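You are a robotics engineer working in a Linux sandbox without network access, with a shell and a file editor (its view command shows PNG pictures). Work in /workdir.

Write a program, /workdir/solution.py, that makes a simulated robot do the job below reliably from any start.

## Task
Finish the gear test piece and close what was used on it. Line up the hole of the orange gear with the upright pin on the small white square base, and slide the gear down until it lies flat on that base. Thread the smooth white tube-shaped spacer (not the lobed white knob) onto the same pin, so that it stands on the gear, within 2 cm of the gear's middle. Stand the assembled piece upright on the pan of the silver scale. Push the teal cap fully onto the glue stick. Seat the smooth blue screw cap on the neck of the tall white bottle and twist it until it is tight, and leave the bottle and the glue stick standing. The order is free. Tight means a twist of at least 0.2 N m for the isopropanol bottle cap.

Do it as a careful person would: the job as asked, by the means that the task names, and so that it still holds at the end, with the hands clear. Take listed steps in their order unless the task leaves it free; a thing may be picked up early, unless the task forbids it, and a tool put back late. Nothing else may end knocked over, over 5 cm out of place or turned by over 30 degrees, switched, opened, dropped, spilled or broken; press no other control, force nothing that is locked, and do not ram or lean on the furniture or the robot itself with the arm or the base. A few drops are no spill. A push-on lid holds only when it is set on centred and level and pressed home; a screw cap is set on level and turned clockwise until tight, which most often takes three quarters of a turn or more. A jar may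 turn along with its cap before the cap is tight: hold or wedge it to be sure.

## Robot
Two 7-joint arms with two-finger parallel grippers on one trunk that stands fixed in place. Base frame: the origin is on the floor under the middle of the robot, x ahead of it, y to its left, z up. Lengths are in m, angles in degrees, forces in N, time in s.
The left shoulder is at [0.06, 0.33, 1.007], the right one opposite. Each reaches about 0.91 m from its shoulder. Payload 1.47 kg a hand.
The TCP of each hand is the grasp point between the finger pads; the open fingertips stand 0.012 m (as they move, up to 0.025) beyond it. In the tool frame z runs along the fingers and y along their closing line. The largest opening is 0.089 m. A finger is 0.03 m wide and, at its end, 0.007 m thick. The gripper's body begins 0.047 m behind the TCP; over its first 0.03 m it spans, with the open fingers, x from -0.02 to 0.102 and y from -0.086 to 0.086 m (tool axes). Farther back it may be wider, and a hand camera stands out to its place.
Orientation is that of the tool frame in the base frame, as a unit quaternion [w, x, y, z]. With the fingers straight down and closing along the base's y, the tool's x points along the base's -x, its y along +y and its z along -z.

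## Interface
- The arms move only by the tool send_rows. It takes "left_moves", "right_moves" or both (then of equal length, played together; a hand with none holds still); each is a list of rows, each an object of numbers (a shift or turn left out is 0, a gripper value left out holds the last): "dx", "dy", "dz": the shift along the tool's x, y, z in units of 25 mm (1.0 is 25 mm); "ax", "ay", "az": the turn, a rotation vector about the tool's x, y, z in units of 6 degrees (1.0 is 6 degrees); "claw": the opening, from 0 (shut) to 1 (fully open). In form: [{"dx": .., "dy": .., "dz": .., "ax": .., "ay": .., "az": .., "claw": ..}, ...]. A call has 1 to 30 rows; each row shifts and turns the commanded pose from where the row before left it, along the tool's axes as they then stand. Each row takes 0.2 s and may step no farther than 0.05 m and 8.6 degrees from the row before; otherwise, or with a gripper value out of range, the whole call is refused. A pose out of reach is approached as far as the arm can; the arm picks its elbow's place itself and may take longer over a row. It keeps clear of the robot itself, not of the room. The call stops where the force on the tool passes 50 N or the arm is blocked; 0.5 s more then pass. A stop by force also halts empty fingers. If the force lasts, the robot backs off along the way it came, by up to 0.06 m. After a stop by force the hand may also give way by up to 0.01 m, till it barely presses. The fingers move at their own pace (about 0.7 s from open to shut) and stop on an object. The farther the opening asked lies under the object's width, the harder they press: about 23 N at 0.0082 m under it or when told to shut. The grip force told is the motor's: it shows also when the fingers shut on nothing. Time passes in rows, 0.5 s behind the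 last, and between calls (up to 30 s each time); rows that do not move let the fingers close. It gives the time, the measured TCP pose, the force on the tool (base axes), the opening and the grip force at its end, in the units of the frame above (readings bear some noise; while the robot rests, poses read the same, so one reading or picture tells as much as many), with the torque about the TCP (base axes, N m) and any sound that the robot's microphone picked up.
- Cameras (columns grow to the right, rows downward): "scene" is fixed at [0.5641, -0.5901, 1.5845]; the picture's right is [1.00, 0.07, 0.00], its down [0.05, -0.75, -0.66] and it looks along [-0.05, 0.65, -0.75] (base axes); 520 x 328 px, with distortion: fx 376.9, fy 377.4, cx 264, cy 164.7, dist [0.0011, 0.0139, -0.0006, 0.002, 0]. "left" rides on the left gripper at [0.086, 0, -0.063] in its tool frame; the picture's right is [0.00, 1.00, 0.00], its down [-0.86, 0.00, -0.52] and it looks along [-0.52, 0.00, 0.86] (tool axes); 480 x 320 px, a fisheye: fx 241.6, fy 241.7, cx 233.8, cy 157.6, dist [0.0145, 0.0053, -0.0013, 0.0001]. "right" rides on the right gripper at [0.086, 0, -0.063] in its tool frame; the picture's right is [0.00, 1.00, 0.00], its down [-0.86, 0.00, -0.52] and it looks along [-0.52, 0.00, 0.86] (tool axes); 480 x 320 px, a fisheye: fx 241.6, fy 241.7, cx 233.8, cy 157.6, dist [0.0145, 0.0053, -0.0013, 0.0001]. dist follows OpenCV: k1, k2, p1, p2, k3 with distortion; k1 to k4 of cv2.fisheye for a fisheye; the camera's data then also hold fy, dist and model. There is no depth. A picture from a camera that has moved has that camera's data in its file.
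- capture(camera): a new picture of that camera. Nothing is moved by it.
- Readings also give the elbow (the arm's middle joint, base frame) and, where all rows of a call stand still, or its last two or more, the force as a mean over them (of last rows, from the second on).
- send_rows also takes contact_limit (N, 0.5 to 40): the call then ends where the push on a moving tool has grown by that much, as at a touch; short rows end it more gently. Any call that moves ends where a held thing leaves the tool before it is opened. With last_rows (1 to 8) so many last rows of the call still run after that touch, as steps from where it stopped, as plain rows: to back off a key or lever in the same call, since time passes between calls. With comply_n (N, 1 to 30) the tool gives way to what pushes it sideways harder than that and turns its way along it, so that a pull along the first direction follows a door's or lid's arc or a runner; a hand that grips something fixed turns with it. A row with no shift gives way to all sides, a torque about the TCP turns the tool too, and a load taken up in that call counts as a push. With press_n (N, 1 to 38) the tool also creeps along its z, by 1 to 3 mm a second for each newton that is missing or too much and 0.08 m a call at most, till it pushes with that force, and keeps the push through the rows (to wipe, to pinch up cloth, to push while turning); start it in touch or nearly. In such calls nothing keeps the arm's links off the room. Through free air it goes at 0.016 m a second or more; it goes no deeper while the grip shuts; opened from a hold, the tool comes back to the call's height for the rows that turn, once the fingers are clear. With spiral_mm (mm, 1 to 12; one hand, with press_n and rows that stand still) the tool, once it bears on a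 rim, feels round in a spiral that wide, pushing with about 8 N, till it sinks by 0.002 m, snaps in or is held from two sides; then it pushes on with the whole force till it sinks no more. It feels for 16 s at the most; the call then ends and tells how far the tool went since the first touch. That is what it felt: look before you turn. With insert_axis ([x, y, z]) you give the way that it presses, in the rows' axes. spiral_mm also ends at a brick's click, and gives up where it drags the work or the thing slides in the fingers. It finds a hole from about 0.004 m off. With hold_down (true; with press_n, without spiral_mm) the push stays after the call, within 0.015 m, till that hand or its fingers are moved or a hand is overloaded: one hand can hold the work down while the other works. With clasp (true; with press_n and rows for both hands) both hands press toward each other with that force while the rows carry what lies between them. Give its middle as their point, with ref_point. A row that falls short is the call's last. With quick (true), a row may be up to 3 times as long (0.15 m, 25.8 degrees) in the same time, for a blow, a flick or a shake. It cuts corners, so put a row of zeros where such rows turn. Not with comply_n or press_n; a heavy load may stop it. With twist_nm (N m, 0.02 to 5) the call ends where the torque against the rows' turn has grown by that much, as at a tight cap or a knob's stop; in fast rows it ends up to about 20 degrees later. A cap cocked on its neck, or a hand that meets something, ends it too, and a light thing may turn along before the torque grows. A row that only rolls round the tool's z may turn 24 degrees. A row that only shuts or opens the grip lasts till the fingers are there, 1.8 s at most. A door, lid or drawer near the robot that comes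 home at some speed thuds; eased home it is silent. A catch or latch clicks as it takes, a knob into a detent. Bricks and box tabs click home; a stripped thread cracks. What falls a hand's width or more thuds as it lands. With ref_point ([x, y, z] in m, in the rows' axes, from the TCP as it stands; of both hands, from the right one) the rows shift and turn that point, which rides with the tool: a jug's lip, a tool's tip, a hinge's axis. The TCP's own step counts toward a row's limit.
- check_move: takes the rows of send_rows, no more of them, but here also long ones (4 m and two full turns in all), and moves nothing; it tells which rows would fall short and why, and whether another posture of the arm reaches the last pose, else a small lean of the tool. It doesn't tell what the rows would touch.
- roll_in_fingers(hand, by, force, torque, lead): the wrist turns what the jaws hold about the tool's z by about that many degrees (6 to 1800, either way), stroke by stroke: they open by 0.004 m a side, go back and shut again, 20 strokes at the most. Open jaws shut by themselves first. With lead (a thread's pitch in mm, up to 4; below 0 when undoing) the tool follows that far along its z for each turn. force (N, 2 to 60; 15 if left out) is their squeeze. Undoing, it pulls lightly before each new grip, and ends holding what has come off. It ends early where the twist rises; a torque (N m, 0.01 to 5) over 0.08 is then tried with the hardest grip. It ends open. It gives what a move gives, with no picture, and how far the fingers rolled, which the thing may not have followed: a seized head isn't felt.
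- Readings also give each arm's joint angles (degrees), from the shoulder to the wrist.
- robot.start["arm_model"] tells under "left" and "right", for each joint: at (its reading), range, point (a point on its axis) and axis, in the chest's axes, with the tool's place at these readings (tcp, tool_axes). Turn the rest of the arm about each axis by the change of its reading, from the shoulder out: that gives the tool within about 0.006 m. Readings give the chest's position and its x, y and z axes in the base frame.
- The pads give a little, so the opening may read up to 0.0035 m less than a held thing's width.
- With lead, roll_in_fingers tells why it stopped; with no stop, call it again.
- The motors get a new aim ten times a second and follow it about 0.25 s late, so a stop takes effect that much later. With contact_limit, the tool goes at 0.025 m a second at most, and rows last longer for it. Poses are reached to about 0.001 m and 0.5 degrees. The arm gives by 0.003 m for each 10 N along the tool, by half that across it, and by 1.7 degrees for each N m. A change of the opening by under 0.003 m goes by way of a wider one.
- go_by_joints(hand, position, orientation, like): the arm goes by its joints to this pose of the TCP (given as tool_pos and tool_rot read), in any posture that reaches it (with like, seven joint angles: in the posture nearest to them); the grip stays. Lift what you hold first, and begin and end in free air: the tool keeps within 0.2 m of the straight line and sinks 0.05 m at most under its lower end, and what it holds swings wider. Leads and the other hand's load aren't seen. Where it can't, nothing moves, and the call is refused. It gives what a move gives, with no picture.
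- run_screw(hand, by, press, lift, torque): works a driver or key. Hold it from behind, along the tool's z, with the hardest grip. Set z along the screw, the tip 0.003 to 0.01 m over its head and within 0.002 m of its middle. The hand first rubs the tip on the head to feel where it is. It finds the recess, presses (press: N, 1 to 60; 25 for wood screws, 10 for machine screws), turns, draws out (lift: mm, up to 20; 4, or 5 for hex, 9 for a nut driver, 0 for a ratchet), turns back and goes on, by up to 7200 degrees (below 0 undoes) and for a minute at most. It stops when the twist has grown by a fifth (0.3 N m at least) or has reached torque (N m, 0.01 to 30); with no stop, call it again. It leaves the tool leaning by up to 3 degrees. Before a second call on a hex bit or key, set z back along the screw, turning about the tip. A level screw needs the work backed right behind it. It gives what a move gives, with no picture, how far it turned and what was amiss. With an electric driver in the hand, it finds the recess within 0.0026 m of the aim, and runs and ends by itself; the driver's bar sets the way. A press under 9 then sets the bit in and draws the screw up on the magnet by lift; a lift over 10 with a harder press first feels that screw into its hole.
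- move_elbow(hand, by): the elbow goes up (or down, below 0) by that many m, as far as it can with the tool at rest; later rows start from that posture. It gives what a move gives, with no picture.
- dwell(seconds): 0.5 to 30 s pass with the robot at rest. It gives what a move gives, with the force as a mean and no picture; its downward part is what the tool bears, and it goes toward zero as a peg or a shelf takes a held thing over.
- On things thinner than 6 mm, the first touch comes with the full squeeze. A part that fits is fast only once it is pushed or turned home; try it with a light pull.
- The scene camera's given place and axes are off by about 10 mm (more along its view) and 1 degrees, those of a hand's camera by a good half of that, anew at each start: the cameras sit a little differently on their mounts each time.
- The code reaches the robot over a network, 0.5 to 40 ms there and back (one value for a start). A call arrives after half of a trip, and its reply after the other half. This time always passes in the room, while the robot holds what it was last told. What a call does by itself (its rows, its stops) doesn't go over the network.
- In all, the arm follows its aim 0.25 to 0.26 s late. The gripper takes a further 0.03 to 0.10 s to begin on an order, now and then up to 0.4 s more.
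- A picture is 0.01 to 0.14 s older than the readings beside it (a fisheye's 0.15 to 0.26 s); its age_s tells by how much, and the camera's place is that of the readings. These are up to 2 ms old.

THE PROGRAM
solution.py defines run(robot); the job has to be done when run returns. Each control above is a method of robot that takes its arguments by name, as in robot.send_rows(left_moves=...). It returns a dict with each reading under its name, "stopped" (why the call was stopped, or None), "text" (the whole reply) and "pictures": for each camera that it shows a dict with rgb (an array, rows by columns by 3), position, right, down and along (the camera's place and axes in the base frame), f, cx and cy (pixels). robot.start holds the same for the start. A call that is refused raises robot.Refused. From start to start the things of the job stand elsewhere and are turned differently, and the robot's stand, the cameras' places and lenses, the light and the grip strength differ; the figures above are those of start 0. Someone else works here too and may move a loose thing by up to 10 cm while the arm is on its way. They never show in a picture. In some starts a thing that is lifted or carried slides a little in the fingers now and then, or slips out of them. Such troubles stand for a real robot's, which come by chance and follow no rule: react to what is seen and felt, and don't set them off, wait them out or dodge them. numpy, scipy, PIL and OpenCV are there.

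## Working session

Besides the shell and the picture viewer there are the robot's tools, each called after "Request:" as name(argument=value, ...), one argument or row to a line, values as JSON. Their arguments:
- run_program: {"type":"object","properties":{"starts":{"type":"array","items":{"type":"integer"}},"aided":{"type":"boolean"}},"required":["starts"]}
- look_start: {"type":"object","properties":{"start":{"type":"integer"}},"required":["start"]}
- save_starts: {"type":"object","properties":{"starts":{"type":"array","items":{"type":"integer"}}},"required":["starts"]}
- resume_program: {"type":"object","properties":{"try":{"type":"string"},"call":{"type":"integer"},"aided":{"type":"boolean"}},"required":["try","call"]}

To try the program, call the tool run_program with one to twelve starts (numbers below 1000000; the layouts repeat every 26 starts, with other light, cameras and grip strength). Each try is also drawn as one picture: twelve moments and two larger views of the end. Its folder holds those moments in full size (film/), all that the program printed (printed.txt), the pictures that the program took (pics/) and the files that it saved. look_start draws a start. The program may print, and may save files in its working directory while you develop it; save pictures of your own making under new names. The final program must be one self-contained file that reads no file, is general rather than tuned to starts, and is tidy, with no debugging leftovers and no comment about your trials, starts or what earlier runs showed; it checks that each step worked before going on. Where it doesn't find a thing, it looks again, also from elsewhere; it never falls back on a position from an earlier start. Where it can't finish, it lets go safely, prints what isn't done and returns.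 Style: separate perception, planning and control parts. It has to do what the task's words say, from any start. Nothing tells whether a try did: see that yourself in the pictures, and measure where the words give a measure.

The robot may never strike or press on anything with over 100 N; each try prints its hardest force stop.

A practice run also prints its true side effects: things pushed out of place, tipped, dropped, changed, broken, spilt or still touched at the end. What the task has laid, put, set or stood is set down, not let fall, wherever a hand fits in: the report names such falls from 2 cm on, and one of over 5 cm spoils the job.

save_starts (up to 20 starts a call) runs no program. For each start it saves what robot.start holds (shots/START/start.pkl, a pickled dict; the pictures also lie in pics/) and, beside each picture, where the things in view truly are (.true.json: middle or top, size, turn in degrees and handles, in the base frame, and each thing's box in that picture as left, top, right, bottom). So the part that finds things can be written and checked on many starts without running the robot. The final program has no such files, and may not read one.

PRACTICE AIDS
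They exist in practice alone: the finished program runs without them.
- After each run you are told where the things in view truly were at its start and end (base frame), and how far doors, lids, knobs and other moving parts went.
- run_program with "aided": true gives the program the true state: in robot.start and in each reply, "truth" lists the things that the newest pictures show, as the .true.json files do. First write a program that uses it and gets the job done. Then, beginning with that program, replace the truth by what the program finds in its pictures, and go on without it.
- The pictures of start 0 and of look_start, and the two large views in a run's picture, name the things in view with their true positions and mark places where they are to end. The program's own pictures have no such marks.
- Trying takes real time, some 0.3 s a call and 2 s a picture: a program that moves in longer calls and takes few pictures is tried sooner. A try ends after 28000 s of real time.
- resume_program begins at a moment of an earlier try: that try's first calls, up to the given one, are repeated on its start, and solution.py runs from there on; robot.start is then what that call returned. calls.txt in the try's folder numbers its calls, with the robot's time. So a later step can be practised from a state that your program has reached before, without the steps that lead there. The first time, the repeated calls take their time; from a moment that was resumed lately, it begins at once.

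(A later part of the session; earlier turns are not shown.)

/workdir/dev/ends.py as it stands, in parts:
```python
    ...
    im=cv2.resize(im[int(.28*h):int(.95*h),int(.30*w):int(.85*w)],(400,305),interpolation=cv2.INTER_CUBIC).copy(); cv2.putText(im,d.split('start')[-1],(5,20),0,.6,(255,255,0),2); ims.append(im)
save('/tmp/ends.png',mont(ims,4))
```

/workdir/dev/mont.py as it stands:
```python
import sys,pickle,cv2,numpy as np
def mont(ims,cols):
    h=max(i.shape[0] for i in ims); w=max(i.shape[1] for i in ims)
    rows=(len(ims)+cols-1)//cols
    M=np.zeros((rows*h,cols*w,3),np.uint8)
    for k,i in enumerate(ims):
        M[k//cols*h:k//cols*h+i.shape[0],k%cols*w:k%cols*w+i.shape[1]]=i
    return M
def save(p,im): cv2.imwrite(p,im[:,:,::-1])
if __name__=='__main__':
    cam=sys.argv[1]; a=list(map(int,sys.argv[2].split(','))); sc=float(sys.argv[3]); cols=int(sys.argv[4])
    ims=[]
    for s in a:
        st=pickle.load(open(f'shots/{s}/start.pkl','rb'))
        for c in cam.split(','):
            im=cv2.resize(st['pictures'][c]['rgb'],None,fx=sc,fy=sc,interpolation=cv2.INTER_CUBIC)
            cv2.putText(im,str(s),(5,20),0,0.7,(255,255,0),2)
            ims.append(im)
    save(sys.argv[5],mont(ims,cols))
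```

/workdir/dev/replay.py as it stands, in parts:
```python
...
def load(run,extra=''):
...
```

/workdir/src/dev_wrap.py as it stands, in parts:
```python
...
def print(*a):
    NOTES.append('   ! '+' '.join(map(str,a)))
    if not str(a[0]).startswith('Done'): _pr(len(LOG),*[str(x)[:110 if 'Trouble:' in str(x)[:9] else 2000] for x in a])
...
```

```bash
cd /workdir/dev && cat tw.py; OMP_NUM_THREADS=1 python tw.py 057; OMP_NUM_THREADS=1 python parked2.py 57; cat > swings.py <<'E'
from cache import *
for f in sorted(glob.glob(f'/workdir/runs/{sys.argv[1]}_*/log.pkl')):
    st,L=pickle.load(open(f,'rb')); prev=st
    for i,(n,k,r,s) in enumerate(L):
        if n=='go_by_joints':
            h=k['hand']; print(f.split('/')[-2],i+1,h,'/'.join(s[-4:-1]),np.round(prev[h+'_joint angles']).astype(int),'->',np.round(r[h+'_joint angles']).astype(int),round(r['clock']-prev['clock'],1),r['stopped'])
        if 'left_joint angles' in r: prev=r
E
OMP_NUM_THREADS=1 python swings.py 057; grep -h "Done\|Not done" ../runs/057_*/notes.txt | sort | uniq -c
```

```text
import sys,pickle,glob,numpy as np
for f in sorted(glob.glob(f'/workdir/runs/{sys.argv[1]}/log.pkl')):
    s,l=pickle.load(open(f,'rb')); out=[]; y=None; b0=None
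    def yaws(r,o=[None,None]):
        for x in r.get('truth') or []:
            if x['name']=='isopropanol bottle': o[0]=x['yaw']
            if x['name']=='isopropanol bottle cap': o[1]=x['yaw']
        return list(o)
    prev=s
    for i,(n,k,r,st) in enumerate(l):
        y=yaws(r)
        if st[-1]=='turn_cap':
            h='left' if 'left_moves' in k else 'right'
            d=r[h+'_joint angles'][6]-prev[h+'_joint angles'][6]
            j=i+1
            while j<len(l) and 'bears_twist' in l[j][3]: j+=1
            tw=[abs(x[2][h+'_wrist_torque'][2]) for x in l[max(j-3,i+1):j] if x[0]=='dwell']
            out.append(f"[{i+1} {d:.0f}deg {'S' if r['stopped'] else '-'} {abs(r[h+'_wrist_torque'][2]):.2f}>{np.mean(tw) if tw else 0:.2f}x{(j-i-1)//4} F{np.hypot(*r[h+'_force'][:2]):.0f} b{y[0]:.0f} {r.get('heard') or ''}]")
        if 'left_width' in r: prev=r
    print(f.split('/')[-2][4:],*out,f'end b{y[0]:.0f}')
40
-55 5 [ 21. -42. -40. 118. -26.  95. -14.] max|J1| [50. 54. 56.] n>160 0 elbow [1.22 1.23 1.29]
-40 17 [ 10. -36. -35. 119. -19.  92. -20.] max|J1| [37. 48. 56.] n>160 0 elbow [1.08 1.1  1.23]
-25 16 [ -4. -32. -27. 120. -14.  89. -27.] max|J1| [30. 47. 57.] n>160 0 elbow [1.06 1.1  1.24]
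-10 2 [-28. -28. -10. 120.  -5.  88. -36.] max|J1| [32. 35. 35.] n>160 0 elbow [1.24 1.24 1.25]
20 0.15 0 1.0624
25 0.08 0 1.0624
30 0.0 0 1.0624
40 0.0 0 1.0624
50 0.0 0 1.0624
057_start530013 129 right fetch/pick/park [-38 -28  -2 121  -1  87 -40] -> [ -2 -32 -28 119 -15  90 -26] 1.4 None
057_start530014 119 left fetch/pick/park [ 38 -52 -45 116 -35 103  -2] -> [ -2 -33 -28 120 -15  90 -26] 1.5 None
057_start530014 146 right fetch/pick/park [-32 -27  -7 120  -3  87 -38] -> [ -2 -32 -28 119 -14  90 -26] 1.3 None
057_start530015 67 right fetch/pick/park [ 34 -50 -45 117 -33 101  -5] -> [ -2 -32 -28 120 -15  90 -26] 1.4 None
057_start530016 64 left fetch/pick/park [ 34 -49 -45 116 -33 101  -6] -> [ -2 -32 -28 119 -14  90 -26] 1.4 None
057_start530017 150 right fetch/pick/park [-55 -28  10 120   5  88 -46] -> [ -2 -32 -28 120 -14  90 -26] 1.8 None
057_start530017 297 right run/withdraw/park [ 31 -49 -44 118 -32 100  -6] -> [ -2 -32 -28 120 -14  90 -26] 1.3 None
     12    ! Done: the cap on the glue stick
     12    ! Done: the cap tight on the bottle
     12    ! Done: the test piece, assembled and on the scale
```

```bash
cd /workdir && ls runs/057_start530014 runs/057_start530014/film; python -c "
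import cv2,glob
for f in sorted(glob.glob('runs/057_start530014/film/*.png'))[-3:]+['runs/057_start530014/film.png']: print(f,cv2.imread(f).shape)"
```

```text
runs/057_start530014:
calls.txt
film
film.png
log.pkl
notes.txt
pics
printed.txt
solution.py

runs/057_start530014/film:
00_0s.png
01_16s.png
02_56s.png
03_73s.png
04_90s.png
05_118s.png
06_141s.png
07_180s.png
08_217s.png
09_255s.png
10_322s.png
11_365s.png
runs/057_start530014/film/09_255s.png (400, 640, 3)
runs/057_start530014/film/10_322s.png (400, 640, 3)
runs/057_start530014/film/11_365s.png (400, 640, 3)
runs/057_start530014/film.png (1000, 1280, 3)
```

```bash
cd /workdir/dev && OMP_NUM_THREADS=1 python tw.py '057*' 2>&1 | tail -13; cat > ends2.py <<'E'
import sys,glob; sys.path.insert(0,'/workdir/dev'); from mont import *
ims=[]
for d in sorted(glob.glob(f'/workdir/runs/{sys.argv[1]}_*')):
    im=cv2.imread(d+'/film.png')[:,:,::-1]; k=int(sys.argv[2]) if len(sys.argv)>2 else 0
    im=cv2.resize(im[600:1000,640*k:640*k+640],(480,300),interpolation=cv2.INTER_AREA).copy(); cv2.putText(im,d.split('start')[-1],(5,290),0,.6,(255,255,0),2); ims.append(im)
save('/tmp/ends.png',mont(ims,4))
E
python ends2.py 057 0
```

```text
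Traceback (most recent call last):
  File "/workdir/dev/tw.py", line 18, in <module>
    out.append(f"[{i+1} {d:.0f}deg {'S' if r['stopped'] else '-'} {abs(r[h+'_wrist_torque'][2]):.2f}>{np.mean(tw) if tw else 0:.2f}x{(j-i-1)//4} F{np.hypot(*r[h+'_force'][:2]):.0f} b{y[0]:.0f} {r.get('heard') or ''}]")
                                                                                                                                                                                      ^^^^^^^^^^
TypeError: unsupported format string passed to NoneType.__format__
```

View /workdir/runs/057_start530014/film.png

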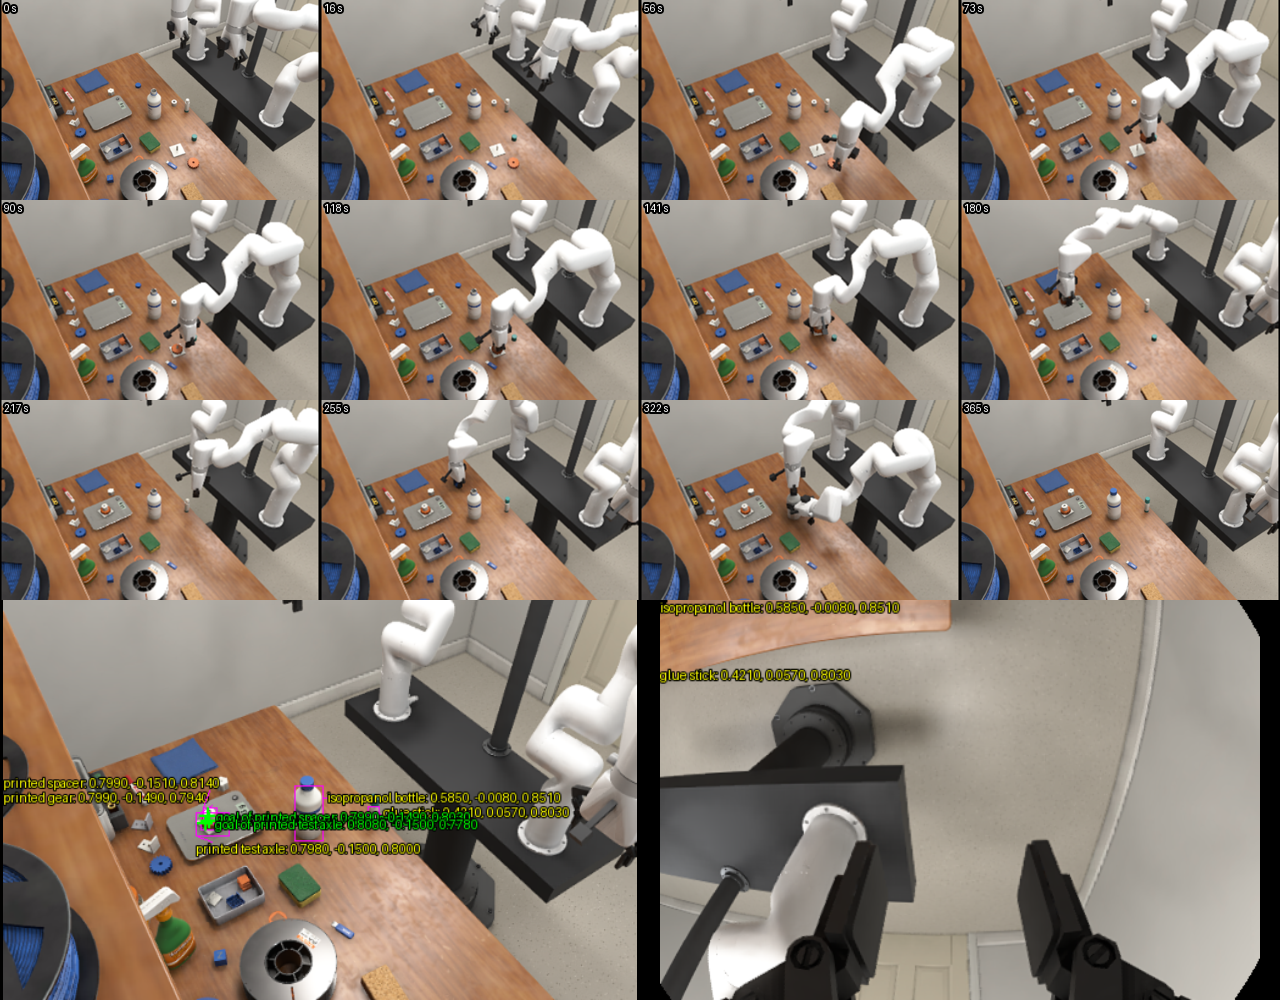

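```bash
cd /workdir/dev && sed -i 's/ b{y\[0\]:.0f}//; s/,f.end b{y\[0\]:.0f}.)/)/; s/,f.end.)/)/' tw.py && OMP_NUM_THREADS=1 python tw.py '057*' 2>&1 | tail -13; cat > ends2.py <<'E'
import sys,glob; sys.path.insert(0,'/workdir/dev'); from mont import *
ims=[]
for d in sorted(glob.glob(f'/workdir/runs/{sys.argv[1]}_*')):
    im=cv2.imread(sorted(glob.glob(d+'/film/*.png'))[-1])[:,:,::-1]
    im=cv2.resize(im[40:,40:600],(500,321),interpolation=cv2.INTER_AREA).copy(); cv2.putText(im,d.split('start')[-1],(5,20),0,.6,(255,255,0),2); ims.append(im)
save('/tmp/ends.png',mont(ims,4))
E
python ends2.py 057
```

```text
start530013 [217 -93deg - 0.02>0.00x0 F2 ] [248 -175deg S 0.21>0.31x5 F1 ]
start530014 [202 93deg - 0.02>0.00x0 F1 ] [233 167deg S 0.31>0.35x6 F1 ]
start530015 [221 90deg - 0.01>0.00x0 F2 ] [248 178deg S 0.35>0.32x1 F1 ]
start530016 [191 94deg - 0.01>0.00x0 F2 ] [223 187deg S 0.28>0.32x5 F1 ]
start530017 [232 97deg - 0.01>0.00x0 F1 ] [263 180deg S 0.26>0.33x6 F1 ]
start530018 [186 93deg - 0.02>0.00x0 F1 ] [213 180deg S 0.28>0.36x6 F0 ]
start530019 [192 91deg - 0.01>0.00x0 F2 ] [219 175deg S 0.33>0.34x5 F1 ]
start530020 [203 98deg - 0.03>0.00x0 F0 ] [230 188deg S 0.24>0.30x5 F2 ]
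start530021 [181 94deg - 0.04>0.00x0 F1 ] [212 187deg S 0.24>0.32x5 F2 ]
start530022 [173 96deg - 0.01>0.00x0 F1 ] [204 188deg S 0.27>0.32x5 F1 ]
start530023 [187 97deg - 0.05>0.00x0 F1 ] [218 186deg S 0.26>0.32x5 F1 ]
start530024 [192 94deg - 0.03>0.00x0 F1 ] [220 177deg S 0.24>0.33x5 F1 ]
```

View /tmp/ends.png

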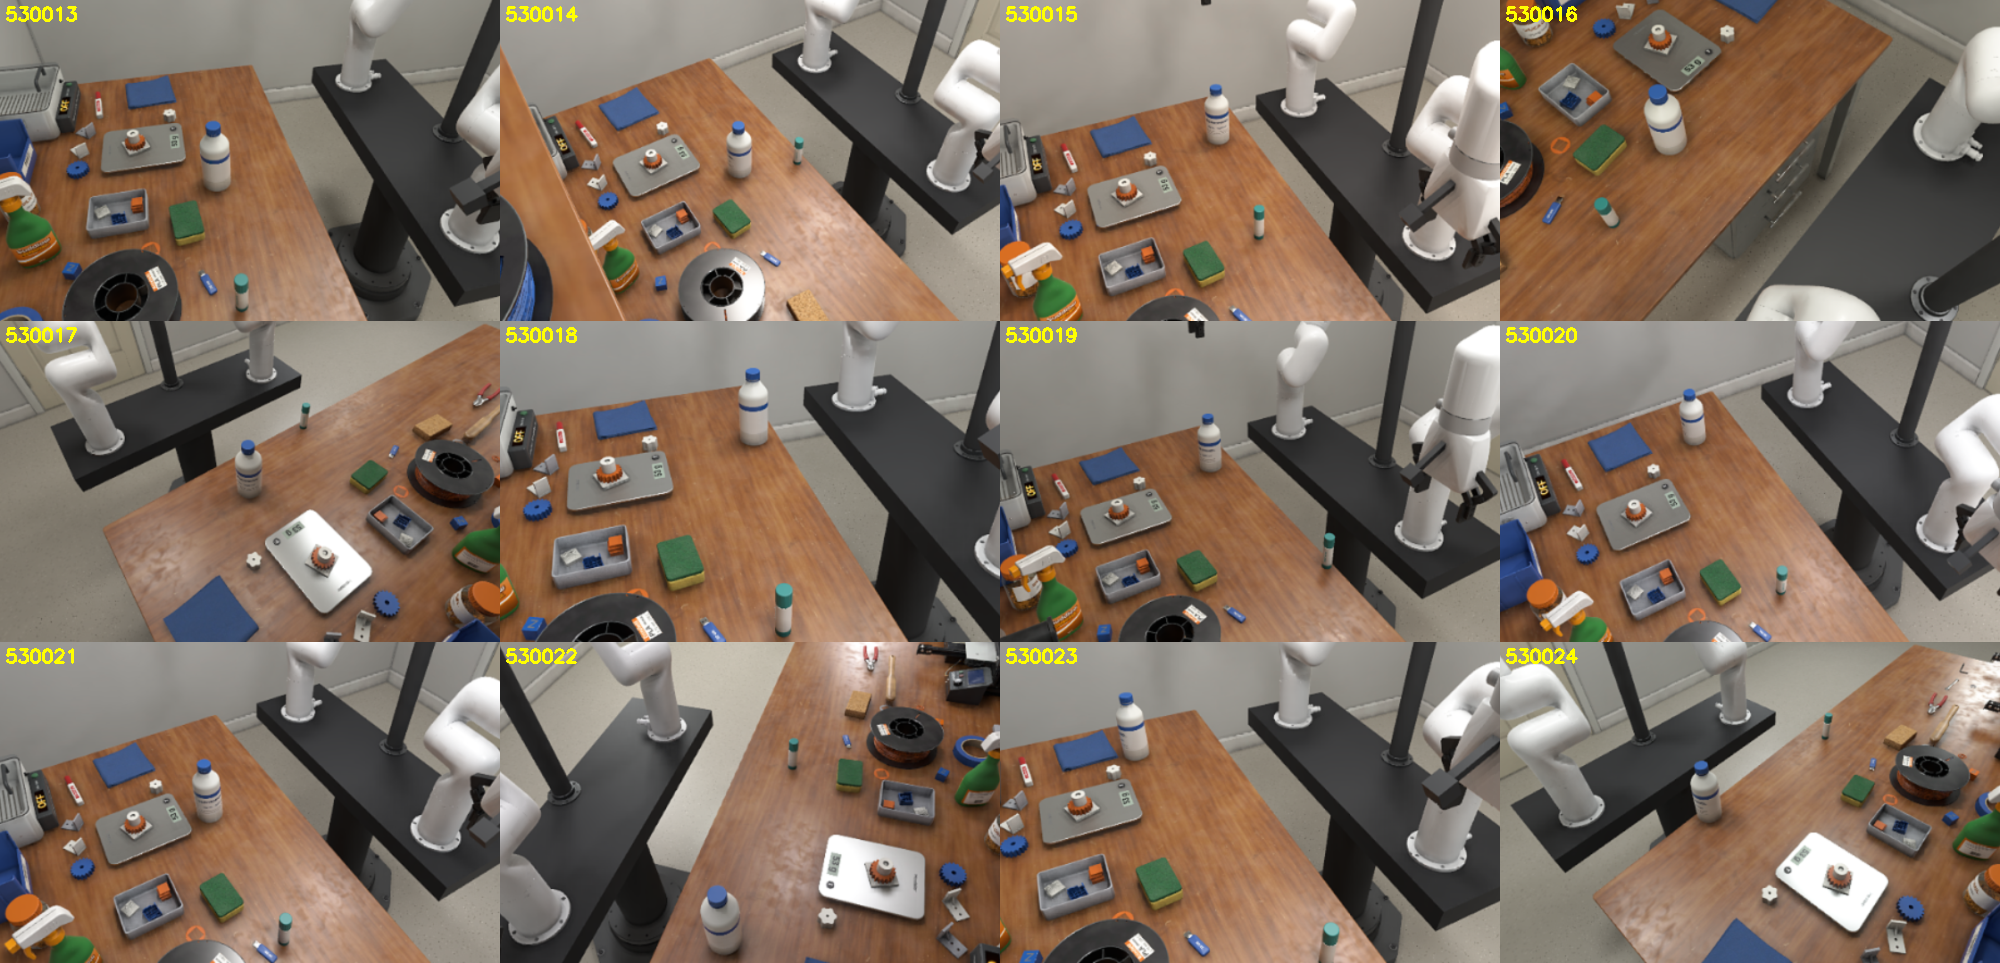

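Request:
run_program(
  starts=[530025,530026,530027,530028,530029,530030,530031,530032,530033,530034,530035,530036],
)

```text
start 530025: the program ran to its end; ended at 328 s after 245 calls; force stops 0; side effects: none; picture: runs/058_start530025/film.png
truly, at the start (base frame, m): printed gear middle [0.352, 0.137, 0.768], turned 175.0 degrees; test axle foot top [0.5, 0.002, 0.767], turned 51.0 degrees; printed spacer middle [0.526, 0.123, 0.772], turned 110.0 degrees; printed test axle middle [0.5, 0.002, 0.782], turned 51.0 degrees; kitchen scale pan top [0.708, -0.1, 0.778], turned -90.0 degrees; glue stick middle [0.471, 0.218, 0.803], turned -157.0 degrees; isopropanol bottle middle [0.332, -0.16, 0.851], turned 65.0 degrees; isopropanol bottle cap middle [0.45, -0.2, 0.768], turned -90.0 degrees; glue stick cap middle [0.4, 0.28, 0.774], turned -90.0 degrees; kitchen scale tare button middle [0.604, -0.155, 0.779], slid to -0.0 (shut 0.0, open 0.002)
truly, at the end (base frame, m): printed gear middle [0.708, -0.099, 0.794], turned 136.0 degrees; test axle foot top [0.709, -0.1, 0.785], turned 20.0 degrees; printed spacer middle [0.708, -0.099, 0.814], turned 37.0 degrees; printed test axle middle [0.709, -0.1, 0.8], turned 20.0 degrees; kitchen scale pan top [0.708, -0.1, 0.778], turned -90.0 degrees; glue stick middle [0.471, 0.218, 0.803], turned -157.0 degrees; isopropanol bottle middle [0.333, -0.162, 0.851], turned 52.0 degrees; isopropanol bottle cap middle [0.333, -0.162, 0.939], turned -92.0 degrees; sanding block middle [0.585, 0.52, 0.775], turned -95.0 degrees
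truly, parts that move: kitchen scale tare button slides from 0 (shut) to 2 (open) mm: -0 at the start, -0 to -0 on the way, -0 at the end
87 in hand spacer later [-0.19  0.03 -2.58] true 
178 in hand bottle cap later [-0.08  0.02 -4.51] true

start 530026: the program ran to its end; ended at 354 s after 252 calls; force stops 0; side effects: none; picture: runs/058_start530026/film.png
truly, at the start (base frame, m): printed gear middle [0.521, 0.274, 0.768], turned 30.0 degrees; test axle foot top [0.464, 0.141, 0.767], turned 7.0 degrees; printed spacer middle [0.446, -0.13, 0.772], turned -112.0 degrees; printed test axle middle [0.464, 0.141, 0.782], turned 7.0 degrees; kitchen scale pan top [0.758, -0.05, 0.778], turned -90.0 degrees; glue stick middle [0.438, 0.389, 0.803], turned 107.0 degrees; isopropanol bottle middle [0.442, 0.05, 0.851], turned 105.0 degrees; glue stick cap middle [0.45, 0.33, 0.774], turned -90.0 degrees; isopropanol bottle cap middle [0.5, -0.15, 0.768], turned -90.0 degrees; kitchen scale tare button middle [0.654, -0.105, 0.779], slid to -0.0 (shut 0.0, open 0.002); sponge middle [0.65, 0.24, 0.776]; usb stick middle [0.625, 0.39, 0.764], turned -70.0 degrees; printed knob middle [0.66, -0.18, 0.772], turned 12.0 degrees
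truly, at the end (base frame, m): printed gear middle [0.757, -0.049, 0.794], turned 52.0 degrees; test axle foot top [0.757, -0.05, 0.785], turned 20.0 degrees; printed spacer middle [0.758, -0.049, 0.814], turned -28.0 degrees; printed test axle middle [0.757, -0.05, 0.8], turned 20.0 degrees; kitchen scale pan top [0.758, -0.05, 0.778], turned -90.0 degrees; glue stick middle [0.44, 0.389, 0.803], turned 107.0 degrees; isopropanol bottle middle [0.524, -0.002, 0.851], turned 70.0 degrees; glue stick cap middle [0.44, 0.389, 0.842], turned 0.0 degrees
truly, parts that move: kitchen scale tare button slides from 0 (shut) to 2 (open) mm: -0 at the start, -0 to -0 on the way, -0 at the end

start 530027: the program ran to its end; ended at 398 s after 280 calls; force stops 0; side effects: bin spacer white tipped; picture: runs/058_start530027/film.png
truly, at the start (base frame, m): printed gear middle [0.532, 0.328, 0.768], turned 103.0 degrees; test axle foot top [0.462, 0.15, 0.767], turned 178.0 degrees; printed spacer middle [0.369, -0.029, 0.772], turned -120.0 degrees; printed test axle middle [0.462, 0.15, 0.782], turned 178.0 degrees; kitchen scale pan top [0.758, -0.1, 0.778], turned -90.0 degrees; glue stick middle [0.543, 0.024, 0.803], turned -130.0 degrees; isopropanol bottle middle [0.406, -0.249, 0.851], turned -146.0 degrees; glue stick cap middle [0.45, 0.28, 0.774], turned -90.0 degrees; isopropanol bottle cap middle [0.5, -0.2, 0.768], turned -90.0 degrees; sponge middle [0.65, 0.19, 0.776]; usb stick middle [0.625, 0.34, 0.764], turned -70.0 degrees
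truly, at the end (base frame, m): printed gear middle [0.758, -0.099, 0.794], turned -12.0 degrees; test axle foot top [0.758, -0.1, 0.785], turned 110.0 degrees; printed spacer middle [0.757, -0.1, 0.814], turned 153.0 degrees; printed test axle middle [0.758, -0.1, 0.8], turned 110.0 degrees; kitchen scale pan top [0.758, -0.1, 0.778], turned -90.0 degrees; glue stick middle [0.544, 0.023, 0.803], turned -130.0 degrees; isopropanol bottle middle [0.405, -0.25, 0.851], turned -164.0 degrees; isopropanol bottle cap middle [0.405, -0.25, 0.939], turned 115.0 degrees
truly, parts that move: kitchen scale tare button slides from 0 (shut) to 2 (open) mm: -0 at the start, -0 to -0 on the way, -0 at the end
85 Trouble: the move was stopped: stopped in row 15 (right hand): the held thing left the tool; the commanded pos
100 measure spacer 1 q 0.04 [482.   71.1 759.4] [-2.14  1.52]
100 Trouble: the spacer is not where it should be
197 patchy bottle cap 0.099
213 in hand bottle cap later [-0.54 -0.01 -2.08] true

start 530028: the program ran to its end; ended at 368 s after 269 calls; force stops 0; side effects: bin spacer white tipped; picture: runs/058_start530028/film.png
truly, at the start (base frame, m): printed gear middle [0.616, -0.031, 0.768], turned -146.0 degrees; test axle foot top [0.632, -0.164, 0.767], turned -176.0 degrees; printed spacer middle [0.459, 0.153, 0.772], turned -39.0 degrees; printed test axle middle [0.632, -0.164, 0.782], turned -176.0 degrees; kitchen scale pan top [0.808, -0.15, 0.778], turned -90.0 degrees; glue stick middle [0.611, 0.316, 0.803], turned 26.0 degrees; isopropanol bottle middle [0.447, -0.075, 0.851], turned 45.0 degrees; glue stick cap middle [0.5, 0.23, 0.774], turned -90.0 degrees; isopropanol bottle cap middle [0.55, -0.25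, 0.768], turned -90.0 degrees
truly, at the end (base frame, m): printed gear middle [0.807, -0.149, 0.794], turned -156.0 degrees; test axle foot top [0.807, -0.15, 0.785], turned -170.0 degrees; printed spacer middle [0.807, -0.148, 0.814], turned -111.0 degrees; printed test axle middle [0.807, -0.15, 0.8], turned -170.0 degrees; kitchen scale pan top [0.808, -0.15, 0.778], turned -90.0 degrees; glue stick middle [0.613, 0.315, 0.803], turned 26.0 degrees; isopropanol bottle middle [0.451, -0.075, 0.851], turned 30.0 degrees
truly, parts that move: kitchen scale tare button slides from 0 (shut) to 2 (open) mm: -0 at the start, -0 to -0 on the way, -0 at the end
86 Trouble: the move was stopped: stopped in row 18 (right hand): the held thing left the tool; the commanded pos
171 in hand glue cap later [-0.88 -0.09 -1.15] true

start 530029: the program ran to its end; ended at 323 s after 232 calls; force stops 0; side effects: none; picture: runs/058_start530029/film.png
truly, at the start (base frame, m): printed gear middle [0.369, 0.283, 0.768], turned -134.0 degrees; test axle foot top [0.555, 0.054, 0.767], turned -22.0 degrees; printed spacer middle [0.513, -0.033, 0.772], turned 158.0 degrees; printed test axle middle [0.555, 0.054, 0.782], turned -22.0 degrees; kitchen scale pan top [0.758, -0.1, 0.778], turned -90.0 degrees; glue stick middle [0.55, 0.294, 0.803], turned -168.0 degrees; isopropanol bottle middle [0.476, -0.342, 0.851], turned 68.0 degrees; glue stick cap middle [0.45, 0.28, 0.774], turned -90.0 degrees; isopropanol bottle cap middle [0.5, -0.2, 0.768], turned -90.0 degrees
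truly, at the end (base frame, m): printed gear middle [0.759, -0.1, 0.794], turned 160.0 degrees; test axle foot top [0.759, -0.1, 0.785], turned -70.0 degrees; printed spacer middle [0.759, -0.1, 0.814], turned 109.0 degrees; printed test axle middle [0.759, -0.1, 0.8], turned -70.0 degrees; kitchen scale pan top [0.758, -0.1, 0.778], turned -90.0 degrees; glue stick middle [0.55, 0.293, 0.803], turned -168.0 degrees; isopropanol bottle middle [0.478, -0.343, 0.851], turned 53.0 degrees; isopropanol bottle cap middle [0.478, -0.343, 0.939], turned -9.0 degrees; glue stick cap middle [0.55, 0.293, 0.842], turned -60.0 degrees
truly, parts that move: kitchen scale tare button slides from 0 (shut) to 2 (open) mm: -0 at the start, -0 to -0 on the way, -0 at the end

start 530030: the program ran to its end; ended at 353 s after 262 calls; force stops 0; side effects: none; picture: runs/058_start530030/film.png
truly, at the start (base frame, m): printed gear middle [0.325, 0.109, 0.768], turned -71.0 degrees; test axle foot top [0.483, 0.3, 0.767], turned -4.0 degrees; printed spacer middle [0.462, 0.167, 0.772], turned 102.0 degrees; printed test axle middle [0.483, 0.3, 0.782], turned -4.0 degrees; kitchen scale pan top [0.708, -0.1, 0.778], turned -90.0 degrees; glue stick middle [0.478, 0.474, 0.803], turned -96.0 degrees; isopropanol bottle middle [0.523, -0.168, 0.851], turned 81.0 degrees; glue stick cap middle [0.4, 0.28, 0.774], turned -90.0 degrees; isopropanol bottle cap middle [0.45, -0.2, 0.768], turned -90.0 degrees; usb stick middle [0.575, 0.34, 0.764], turned -70.0 degrees; kitchen scale tare button middle [0.604, -0.155, 0.779], slid to -0.0 (shut 0.0, open 0.002); sponge middle [0.6, 0.19, 0.776]
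truly, at the end (base frame, m): printed gear middle [0.687, -0.103, 0.794], turned -59.0 degrees; test axle foot top [0.688, -0.101, 0.785], turned -30.0 degrees; printed spacer middle [0.687, -0.101, 0.814], turned 95.0 degrees; printed test axle middle [0.688, -0.101, 0.8], turned -30.0 degrees; kitchen scale pan top [0.708, -0.1, 0.778], turned -90.0 degrees; glue stick middle [0.479, 0.474, 0.803], turned -96.0 degrees; isopropanol bottle middle [0.525, -0.168, 0.851], turned 70.0 degrees; glue stick cap middle [0.479, 0.474, 0.842], turned -60.0 degrees; sanding block middle [0.585, 0.52, 0.775], turned -95.0 degrees
truly, parts that move: kitchen scale tare button slides from 0 (shut) to 2 (open) mm: -0 at the start, -0 to -0 on the way, -0 at the end

start 530031: the program ran to its end; ended at 363 s after 257 calls; force stops 0; side effects: none; picture: runs/058_start530031/film.png
truly, at the start (base frame, m): printed gear middle [0.484, 0.293, 0.768], turned 81.0 degrees; test axle foot top [0.599, 0.287, 0.767], turned 14.0 degrees; printed spacer middle [0.621, 0.157, 0.772], turned -154.0 degrees; printed test axle middle [0.599, 0.287, 0.782], turned 14.0 degrees; kitchen scale pan top [0.808, -0.15, 0.778], turned -90.0 degrees; glue stick middle [0.626, 0.061, 0.803], turned 91.0 degrees; isopropanol bottle middle [0.584, -0.364, 0.851], turned 103.0 degrees; glue stick cap middle [0.5, 0.23, 0.774], turned -90.0 degrees; isopropanol bottle cap middle [0.55, -0.25, 0.768], turned -90.0 degrees
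truly, at the end (base frame, m): printed gear middle [0.798, -0.149, 0.794], turned 123.0 degrees; test axle foot top [0.798, -0.149, 0.785], turned 10.0 degrees; printed spacer middle [0.798, -0.149, 0.814], turned 172.0 degrees; printed test axle middle [0.798, -0.149, 0.8], turned 10.0 degrees; kitchen scale pan top [0.808, -0.15, 0.778], turned -90.0 degrees; glue stick middle [0.628, 0.06, 0.803], turned 91.0 degrees; isopropanol bottle middle [0.585, -0.366, 0.851], turned 84.0 degrees; isopropanol bottle cap middle [0.585, -0.366, 0.939], turned 18.0 degrees
truly, parts that move: kitchen scale tare button slides from 0 (shut) to 2 (open) mm: -0 at the start, -0 to -0 on the way, -0 at the end; filament dryer key slides from 0 (shut) to 3 (open) mm: -0 at the start, -0 to -0 on the way, -0 at the end

start 530032: the program ran to its end; ended at 371 s after 266 calls; force stops 0; side effects: none; picture: runs/058_start530032/film.png
truly, at the start (base frame, m): printed gear middle [0.452, 0.188, 0.768], turned 68.0 degrees; test axle foot top [0.54, 0.051, 0.767], turned 125.0 degrees; printed spacer middle [0.459, 0.003, 0.772], turned 67.0 degrees; printed test axle middle [0.54, 0.051, 0.782], turned 125.0 degrees; kitchen scale pan top [0.708, -0.1, 0.778], turned -90.0 degrees; glue stick middle [0.339, 0.339, 0.803], turned 121.0 degrees; isopropanol bottle middle [0.372, 0.028, 0.851], turned -45.0 degrees; isopropanol bottle cap middle [0.45, -0.2, 0.768], turned -90.0 degrees; glue stick cap middle [0.4, 0.28, 0.774], turned -90.0 degrees; kitchen scale tare button middle [0.604, -0.155, 0.779], slid to -0.0 (shut 0.0, open 0.002); printed knob middle [0.61, -0.23, 0.772], turned 12.0 degrees; sponge middle [0.6, 0.19, 0.776]; kitchen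 scale middle [0.69, -0.1, 0.769], turned -90.0 degrees
truly, at the end (base frame, m): printed gear middle [0.708, -0.099, 0.794], turned -67.0 degrees; test axle foot top [0.708, -0.099, 0.785], turned 20.0 degrees; printed spacer middle [0.707, -0.099, 0.814], turned 141.0 degrees; printed test axle middle [0.708, -0.099, 0.8], turned 20.0 degrees; kitchen scale pan top [0.708, -0.1, 0.778], turned -90.0 degrees; glue stick middle [0.34, 0.339, 0.803], turned 121.0 degrees; isopropanol bottle middle [0.372, 0.028, 0.851], turned -56.0 degrees; glue stick cap middle [0.34, 0.339, 0.842], turned -50.0 degrees
truly, parts that move: kitchen scale tare button slides from 0 (shut) to 2 (open) mm: -0 at the start, -0 to -0 on the way, -0 at the end

start 530033: the program ran to its end; ended at 374 s after 280 calls; force stops 0; side effects: none; picture: runs/058_start530033/film.png
truly, at the start (base frame, m): printed gear middle [0.45, 0.057, 0.768], turned 75.0 degrees; test axle foot top [0.556, -0.045, 0.767], turned 68.0 degrees; printed spacer middle [0.406, 0.191, 0.772], turned 102.0 degrees; printed test axle middle [0.556, -0.045, 0.782], turned 68.0 degrees; kitchen scale pan top [0.758, -0.1, 0.778], turned -90.0 degrees; glue stick middle [0.552, 0.18, 0.803], turned 54.0 degrees; isopropanol bottle middle [0.587, -0.303, 0.851], turned 85.0 degrees; isopropanol bottle cap middle [0.5, -0.2, 0.768], turned -90.0 degrees; glue stick cap middle [0.45, 0.28, 0.774], turned -90.0 degrees; kitchen scale tare button middle [0.654, -0.155, 0.779], slid to -0.0 (shut 0.0, open 0.002); sponge middle [0.65, 0.19, 0.776]
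truly, at the end (base frame, m): printed gear middle [0.758, -0.099, 0.794], turned 120.0 degrees; test axle foot top [0.758, -0.099, 0.785], turned 110.0 degrees; printed spacer middle [0.758, -0.099, 0.814], turned 134.0 degrees; printed test axle middle [0.758, -0.099, 0.8], turned 110.0 degrees; kitchen scale pan top [0.758, -0.1, 0.778], turned -90.0 degrees; glue stick middle [0.553, 0.18, 0.803], turned 55.0 degrees; isopropanol bottle middle [0.589, -0.302, 0.851], turned 69.0 degrees; isopropanol bottle cap middle [0.589, -0.302, 0.939], turned -21.0 degrees
truly, parts that move: kitchen scale tare button slides from 0 (shut) to 2 (open) mm: -0 at the start, -0 to -0 on the way, -0 at the end; filament dryer key slides from 0 (shut) to 3 (open) mm: -0 at the start, -0 to -0 on the way, -0 at the end
52 Trouble: the move was stopped: stopped in row 9 (left hand): the held thing left the tool; the commanded pose 
159 Trouble: the move was stopped: stopped in row 9 (left hand): the held thing left the tool; the commanded pose 
214 in hand bottle cap later [ 0.14  0.17 -3.61] true 
217 in hand bottle cap later [-0.18 -0.1  -2.01] true

start 530034: the program ran to its end; ended at 336 s after 242 calls; force stops 0; side effects: none; picture: runs/058_start530034/film.png
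truly, at the start (base frame, m): printed gear middle [0.415, 0.16, 0.768], turned -82.0 degrees; test axle foot top [0.576, 0.025, 0.767], turned 32.0 degrees; printed spacer middle [0.478, 0.14, 0.772], turned -41.0 degrees; printed test axle middle [0.576, 0.025, 0.782], turned 32.0 degrees; kitchen scale pan top [0.758, -0.15, 0.778], turned -90.0 degrees; glue stick middle [0.527, 0.128, 0.803], turned -164.0 degrees; isopropanol bottle middle [0.48, -0.064, 0.851], turned -7.0 degrees; glue stick cap middle [0.45, 0.23, 0.774], turned -90.0 degrees; isopropanol bottle cap middle [0.5, -0.25, 0.768], turned -90.0 degrees; usb stick middle [0.625, 0.29, 0.764], turned -70.0 degrees; sponge middle [0.65, 0.14, 0.776]; kitchen scale tare button middle [0.654, -0.205, 0.779], slid to -0.0 (shut 0.0, open 0.002); peeled brim middle [0.735, 0.185, 0.76], turned -162.0 degrees
truly, at the end (base frame, m): printed gear middle [0.747, -0.149, 0.794], turned -124.0 degrees; test axle foot top [0.747, -0.149, 0.785], turned 100.0 degrees; printed spacer middle [0.747, -0.148, 0.814], turned 137.0 degrees; printed test axle middle [0.747, -0.149, 0.8], turned 100.0 degrees; kitchen scale pan top [0.758, -0.15, 0.778], turned -90.0 degrees; glue stick middle [0.529, 0.128, 0.803], turned -164.0 degrees; isopropanol bottle middle [0.484, -0.064, 0.851], turned -26.0 degrees
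truly, parts that move: kitchen scale tare button slides from 0 (shut) to 2 (open) mm: -0 at the start, -0 to -0 on the way, -0 at the end
171 in hand bottle cap later [ 0.1  -0.12  7.58] true

start 530035: the program ran to its end; ended at 327 s after 241 calls; force stops 0; side effects: none; picture: runs/058_start530035/film.png
truly, at the start (base frame, m): printed gear middle [0.414, -0.057, 0.768], turned 134.0 degrees; test axle foot top [0.49, 0.09, 0.767], turned 7.0 degrees; printed spacer middle [0.508, -0.151, 0.772], turned -19.0 degrees; printed test axle middle [0.49, 0.09, 0.782], turned 7.0 degrees; kitchen scale pan top [0.708, -0.1, 0.778], turned -90.0 degrees; glue stick middle [0.323, 0.285, 0.803], turned 1.0 degrees; isopropanol bottle middle [0.365, -0.158, 0.851], turned 69.0 degrees; isopropanol bottle cap middle [0.45, -0.2, 0.768], turned -90.0 degrees; glue stick cap middle [0.4, 0.28, 0.774], turned -90.0 degrees; kitchen scale tare button middle [0.604, -0.155, 0.779], slid to -0.0 (shut 0.0, open 0.002); printed knob middle [0.61, -0.23, 0.772], turned 12.0 degrees; sponge middle [0.6, 0.19, 0.776]
truly, at the end (base frame, m): printed gear middle [0.707, -0.097, 0.794], turned -100.0 degrees; test axle foot top [0.707, -0.097, 0.785], turned 20.0 degrees; printed spacer middle [0.708, -0.097, 0.814], turned 144.0 degrees; printed test axle middle [0.707, -0.097, 0.8], turned 20.0 degrees; kitchen scale pan top [0.708, -0.1, 0.778], turned -90.0 degrees; glue stick middle [0.324, 0.285, 0.803], turned 1.0 degrees; isopropanol bottle middle [0.37, -0.161, 0.851], turned 45.0 degrees; glue stick cap middle [0.324, 0.285, 0.842], turned -100.0 degrees; isopropanol bottle cap middle [0.37, -0.161, 0.939], turned 93.0 degrees
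truly, parts that move: kitchen scale tare button slides from 0 (shut) to 2 (open) mm: -0 at the start, -0 to -0 on the way, -0 at the end

start 530036: the program ran to its end; ended at 354 s after 255 calls; force stops 0; side effects: none; picture: runs/058_start530036/film.png
truly, at the start (base frame, m): printed gear middle [0.572, 0.132, 0.768], turned 91.0 degrees; test axle foot top [0.624, -0.076, 0.767], turned -74.0 degrees; printed spacer middle [0.447, 0.176, 0.772], turned 162.0 degrees; printed test axle middle [0.624, -0.076, 0.782], turned -74.0 degrees; kitchen scale pan top [0.808, -0.1, 0.778], turned -90.0 degrees; glue stick middle [0.413, 0.102, 0.803], turned 135.0 degrees; isopropanol bottle middle [0.587, -0.285, 0.851], turned 164.0 degrees; isopropanol bottle cap middle [0.55, -0.2, 0.768], turned -90.0 degrees; glue stick cap middle [0.5, 0.28, 0.774], turned -90.0 degrees
truly, at the end (base frame, m): printed gear middle [0.789, -0.099, 0.794], turned 111.0 degrees; test axle foot top [0.79, -0.1, 0.785], turned -70.0 degrees; printed spacer middle [0.79, -0.099, 0.814], turned -124.0 degrees; printed test axle middle [0.79, -0.1, 0.8], turned -70.0 degrees; kitchen scale pan top [0.808, -0.1, 0.778], turned -90.0 degrees; glue stick middle [0.414, 0.101, 0.803], turned 135.0 degrees; isopropanol bottle middle [0.592, -0.285, 0.851], turned 155.0 degrees; isopropanol bottle cap middle [0.592, -0.285, 0.939], turned 18.0 degrees
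truly, parts that move: kitchen scale tare button slides from 0 (shut) to 2 (open) mm: -0 at the start, -0 to -0 on the way, -0 at the end; filament dryer key slides from 0 (shut) to 3 (open) mm: -0 at the start, -0 to -0 on the way, -0 at the end
```

```bash
cd /workdir && cat dev/n.py dev/pics.py; python dev/n.py 058_start530027 72 112 | cut -c1-230; echo; python dev/n.py 058_start530028 74 108 | cut -c1-230
```

```text
import sys,re,glob
run=glob.glob(f'/workdir/runs/*{sys.argv[1]}')[-1]; a,b=int(sys.argv[2]),int(sys.argv[3]); cur=0; W=int(sys.argv[4]) if len(sys.argv)>4 else 170
for l in open(run+'/notes.txt'):
    m=re.match(r'(\d+) (\S+) (\S+) (.*)',l)
    if m: cur=int(m[1])
    if a<=cur<=b:
        if m:
            if m[2]=='capture' or 'settle' in m[3]: continue
            l=f"{cur} {'/'.join(m[3].split('/')[3:]).replace('/travel/go/move','~').replace('bring_over_carrier','boc')} {m[4]}".replace('stopped in row','STOP').replace("{'contact_limit': 4.0}",'')
        print(l.rstrip()[:W])
import sys,pickle; sys.path.insert(0,'/workdir/dev')
from mont import *
# usage: out scale cols run:call,call ...
ims=[]
for a in sys.argv[4:]:
    run,cs=a.split(':'); s,log=pickle.load(open(f'/workdir/runs/{run}/log.pkl','rb'))
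    for c in map(int,cs.split(',')):
        n,k,r,st=log[c-1]; im=r['pictures'][k['camera']]['rgb']; sc=float(sys.argv[2])
        im=cv2.resize(im,(int(480*sc),int(320*sc)),interpolation=cv2.INTER_CUBIC).copy(); cv2.putText(im,f'{run[4:]} {c}',(5,20),0,.6,(255,255,0),2); ims.append(im)
save(sys.argv[1],mont(ims,int(sys.argv[3])))
   # measure spacer 1 q 1.00 [369.3 -29.4 759.4] [-0.1  -0.56]
73 boc/fetch/pick/grip/go/move  | r t103.0 [0.3692, -0.0291, 0.8138] F[-0.4, -0.2, 0.0] Tz0.02 w0.0477 j7 5.1
   # measure spacer 1 q 0.84 [368.9 -29.8 759.4] [-0.39 -0.41]
76 boc/fetch/pick/grip/descend/feel_towards  | r t106.5 [0.3695, -0.0295, 0.7896] F[-0.1, -0.1, 0.4] Tz-0.01 w0.0477 j7 5.5
82 boc/fetch/pick/grip/shut_on/set_opening  | r t112.2 [0.3696, -0.0298, 0.7896] F[0.6, -0.2, -0.2] Tz0.01 w0.0299 j7 5.5
   # in hand spacer first [-1.4   0.57  0.47] true
85 boc/approach~  | r t116.7 [0.4203, 0.0863, 0.8691] F[-0.8, 0.0, 0.1] Tz0.0 w0.0 j7 4.1  STOP 15 (right hand): the held thing left the tool; the commanded pose is now t
   ! Trouble: the move was stopped: stopped in row 15 (right hand): the held thing left the tool; the commanded pose is now the measured one
86 note_lost_loads/release/set_opening  | r t117.8 [0.421, 0.0857, 0.8693] F[0.7, 0.1, 0.0] Tz-0.01 w0.0478 j7 4.0
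87 search_nearby/park~  | r t122.9 [0.3085, -0.5515, 1.1065] F[0.5, -1.2, 0.1] Tz0.01 w0.0478 j7 -21.8
88 search_nearby~  | l t127.3 [0.4605, 0.0577, 0.9408] F[0.4, 1.2, -0.1] Tz0.0 w0.0705 j7 -0.4
91 search_nearby~  | l t131.8 [0.4008, 0.0404, 0.9404] F[-0.4, 0.5, 0.7] Tz-0.01 w0.0705 j7 -73.5
   # measure spacer 2 q 1.00 [484.   69.4 759.4] [0.89 0.76]
94 boc/fetch/pick/set_opening  | l t133.9 [0.4009, 0.0404, 0.9403] F[-0.4, 0.9, 0.2] Tz0.0 w0.0474 j7 -73.4
95 boc/fetch/pick/approach~  | l t136.5 [0.4753, 0.1103, 0.8429] F[0.0, -0.6, 0.4] Tz-0.01 w0.0474 j7 -52.9
   # measure spacer 1 q 1.00 [484.2  69.6 759.4] [0.17 0.17]
98 boc/fetch/pick/grip/go/move  | l t138.9 [0.4839, 0.0695, 0.8156] F[-1.0, -0.4, 0.5] Tz-0.01 w0.0474 j7 -50.8
   # measure spacer 1 q 0.04 [482.   71.1 759.4] [-2.14  1.52]
   ! Trouble: the spacer is not where it should be
101 search_nearby~  | l t143.1 [0.5254, 0.0432, 0.9389] F[-0.5, 0.4, 0.8] Tz-0.01 w0.0474 j7 -2.1
104 search_nearby~  | l t147.6 [0.4649, 0.0239, 0.9403] F[-0.6, 0.0, 0.2] Tz0.01 w0.0474 j7 -74.1
   # measure spacer 2 q 1.00 [419.4  76.3 759.4] [ 0.27 -0.79]
107 boc/fetch/pick/set_opening  | l t149.6 [0.4649, 0.0238, 0.9402] F[0.4, 0.9, 0.8] Tz0.02 w0.0474 j7 -74.0
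108 boc/fetch/pick/approach~  | l t156.2 [0.4104, 0.0367, 0.8445] F[-0.4, -0.3, 0.0] Tz0.01 w0.0474 j7 117.9
   # measure spacer 1 q 0.99 [420.   75.9 759.4] [ 0.56 -0.34]
111 boc/fetch/pick/grip/go/move  | l t158.6 [0.42, 0.0766, 0.8157] F[0.5, -0.6, 0.1] Tz-0.02 w0.0474 j7 113.3

74 boc/fetch/pick/grip/go/move  | r t99.3 [0.459, 0.1534, 0.8127] F[-0.3, 0.2, -0.1] Tz-0.02 w0.0483 j7 11.9
   # measure spacer 1 q 1.00 [458.9 151.7 760.2] [-0.07 -0.83]
77 boc/fetch/pick/grip/descend/feel_towards  | r t102.6 [0.4596, 0.152, 0.7898] F[-0.9, -0.2, -0.9] Tz-0.04 w0.0483 j7 12.3
83 boc/fetch/pick/grip/shut_on/set_opening  | r t108.2 [0.4592, 0.1529, 0.7912] F[-0.4, 0.3, 0.7] Tz-0.02 w0.0299 j7 12.3
   # in hand spacer first [-0.52  0.5  -0.53] true
86 boc/approach~  | r t113.2 [0.5809, 0.0151, 0.8698] F[0.4, 0.0, 0.0] Tz0.02 w0.0 j7 16.9  STOP 18 (right hand): the held thing left the tool; the commanded pose is now 
   ! Trouble: the move was stopped: stopped in row 18 (right hand): the held thing left the tool; the commanded pose is now the measured one
87 note_lost_loads/release/set_opening  | r t114.4 [0.5802, 0.017, 0.87] F[1.0, 0.0, 0.6] Tz0.02 w0.0478 j7 16.8
88 search_nearby/park~  | r t119.5 [0.308, -0.5504, 1.1079] F[-0.4, 0.5, 0.4] Tz-0.02 w0.0478 j7 -34.3
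89 search_nearby~  | l t124.7 [0.6253, -0.0123, 0.939] F[0.3, -0.3, -0.6] Tz-0.03 w0.0887 j7 -5.3
92 search_nearby~  | l t129.2 [0.5622, -0.0329, 0.942] F[-0.2, -0.1, -0.3] Tz-0.02 w0.0887 j7 -76.4
   # measure spacer 2 q 1.00 [466.1  60.7 760.2] [0.07 1.27]
95 boc/fetch/pick/park~  | l t135.7 [0.3121, 0.5476, 1.109] F[-0.1, 0.6, -0.6] Tz0.02 w0.0887 j7 -23.8
96 boc/fetch/pick/set_opening  | r t136.4 [0.3081, -0.5507, 1.1077] F[1.1, 1.0, -0.4] Tz-0.02 w0.0478 j7 -34.3
97 boc/fetch/pick/approach~  | r t142.4 [0.4321, 0.0588, 0.8386] F[-1.0, 0.2, 0.5] Tz0.0 w0.0478 j7 63.1
   # measure spacer 1 q 0.99 [466.2  59.2 760.2] [ 0.05 -1.54]
100 boc/fetch/pick/grip/go/move  | r t144.5 [0.4664, 0.0623, 0.8151] F[-0.4, 0.4, 0.3] Tz-0.01 w0.0478 j7 61.9
   # measure spacer 1 q 0.95 [466.   59.  760.2] [-0.18 -0.19]
103 boc/fetch/pick/grip/descend/feel_towards  | r t148.1 [0.4652, 0.0591, 0.7915] F[0.6, 0.3, -0.8] Tz-0.01 w0.0478 j7 62.8
```

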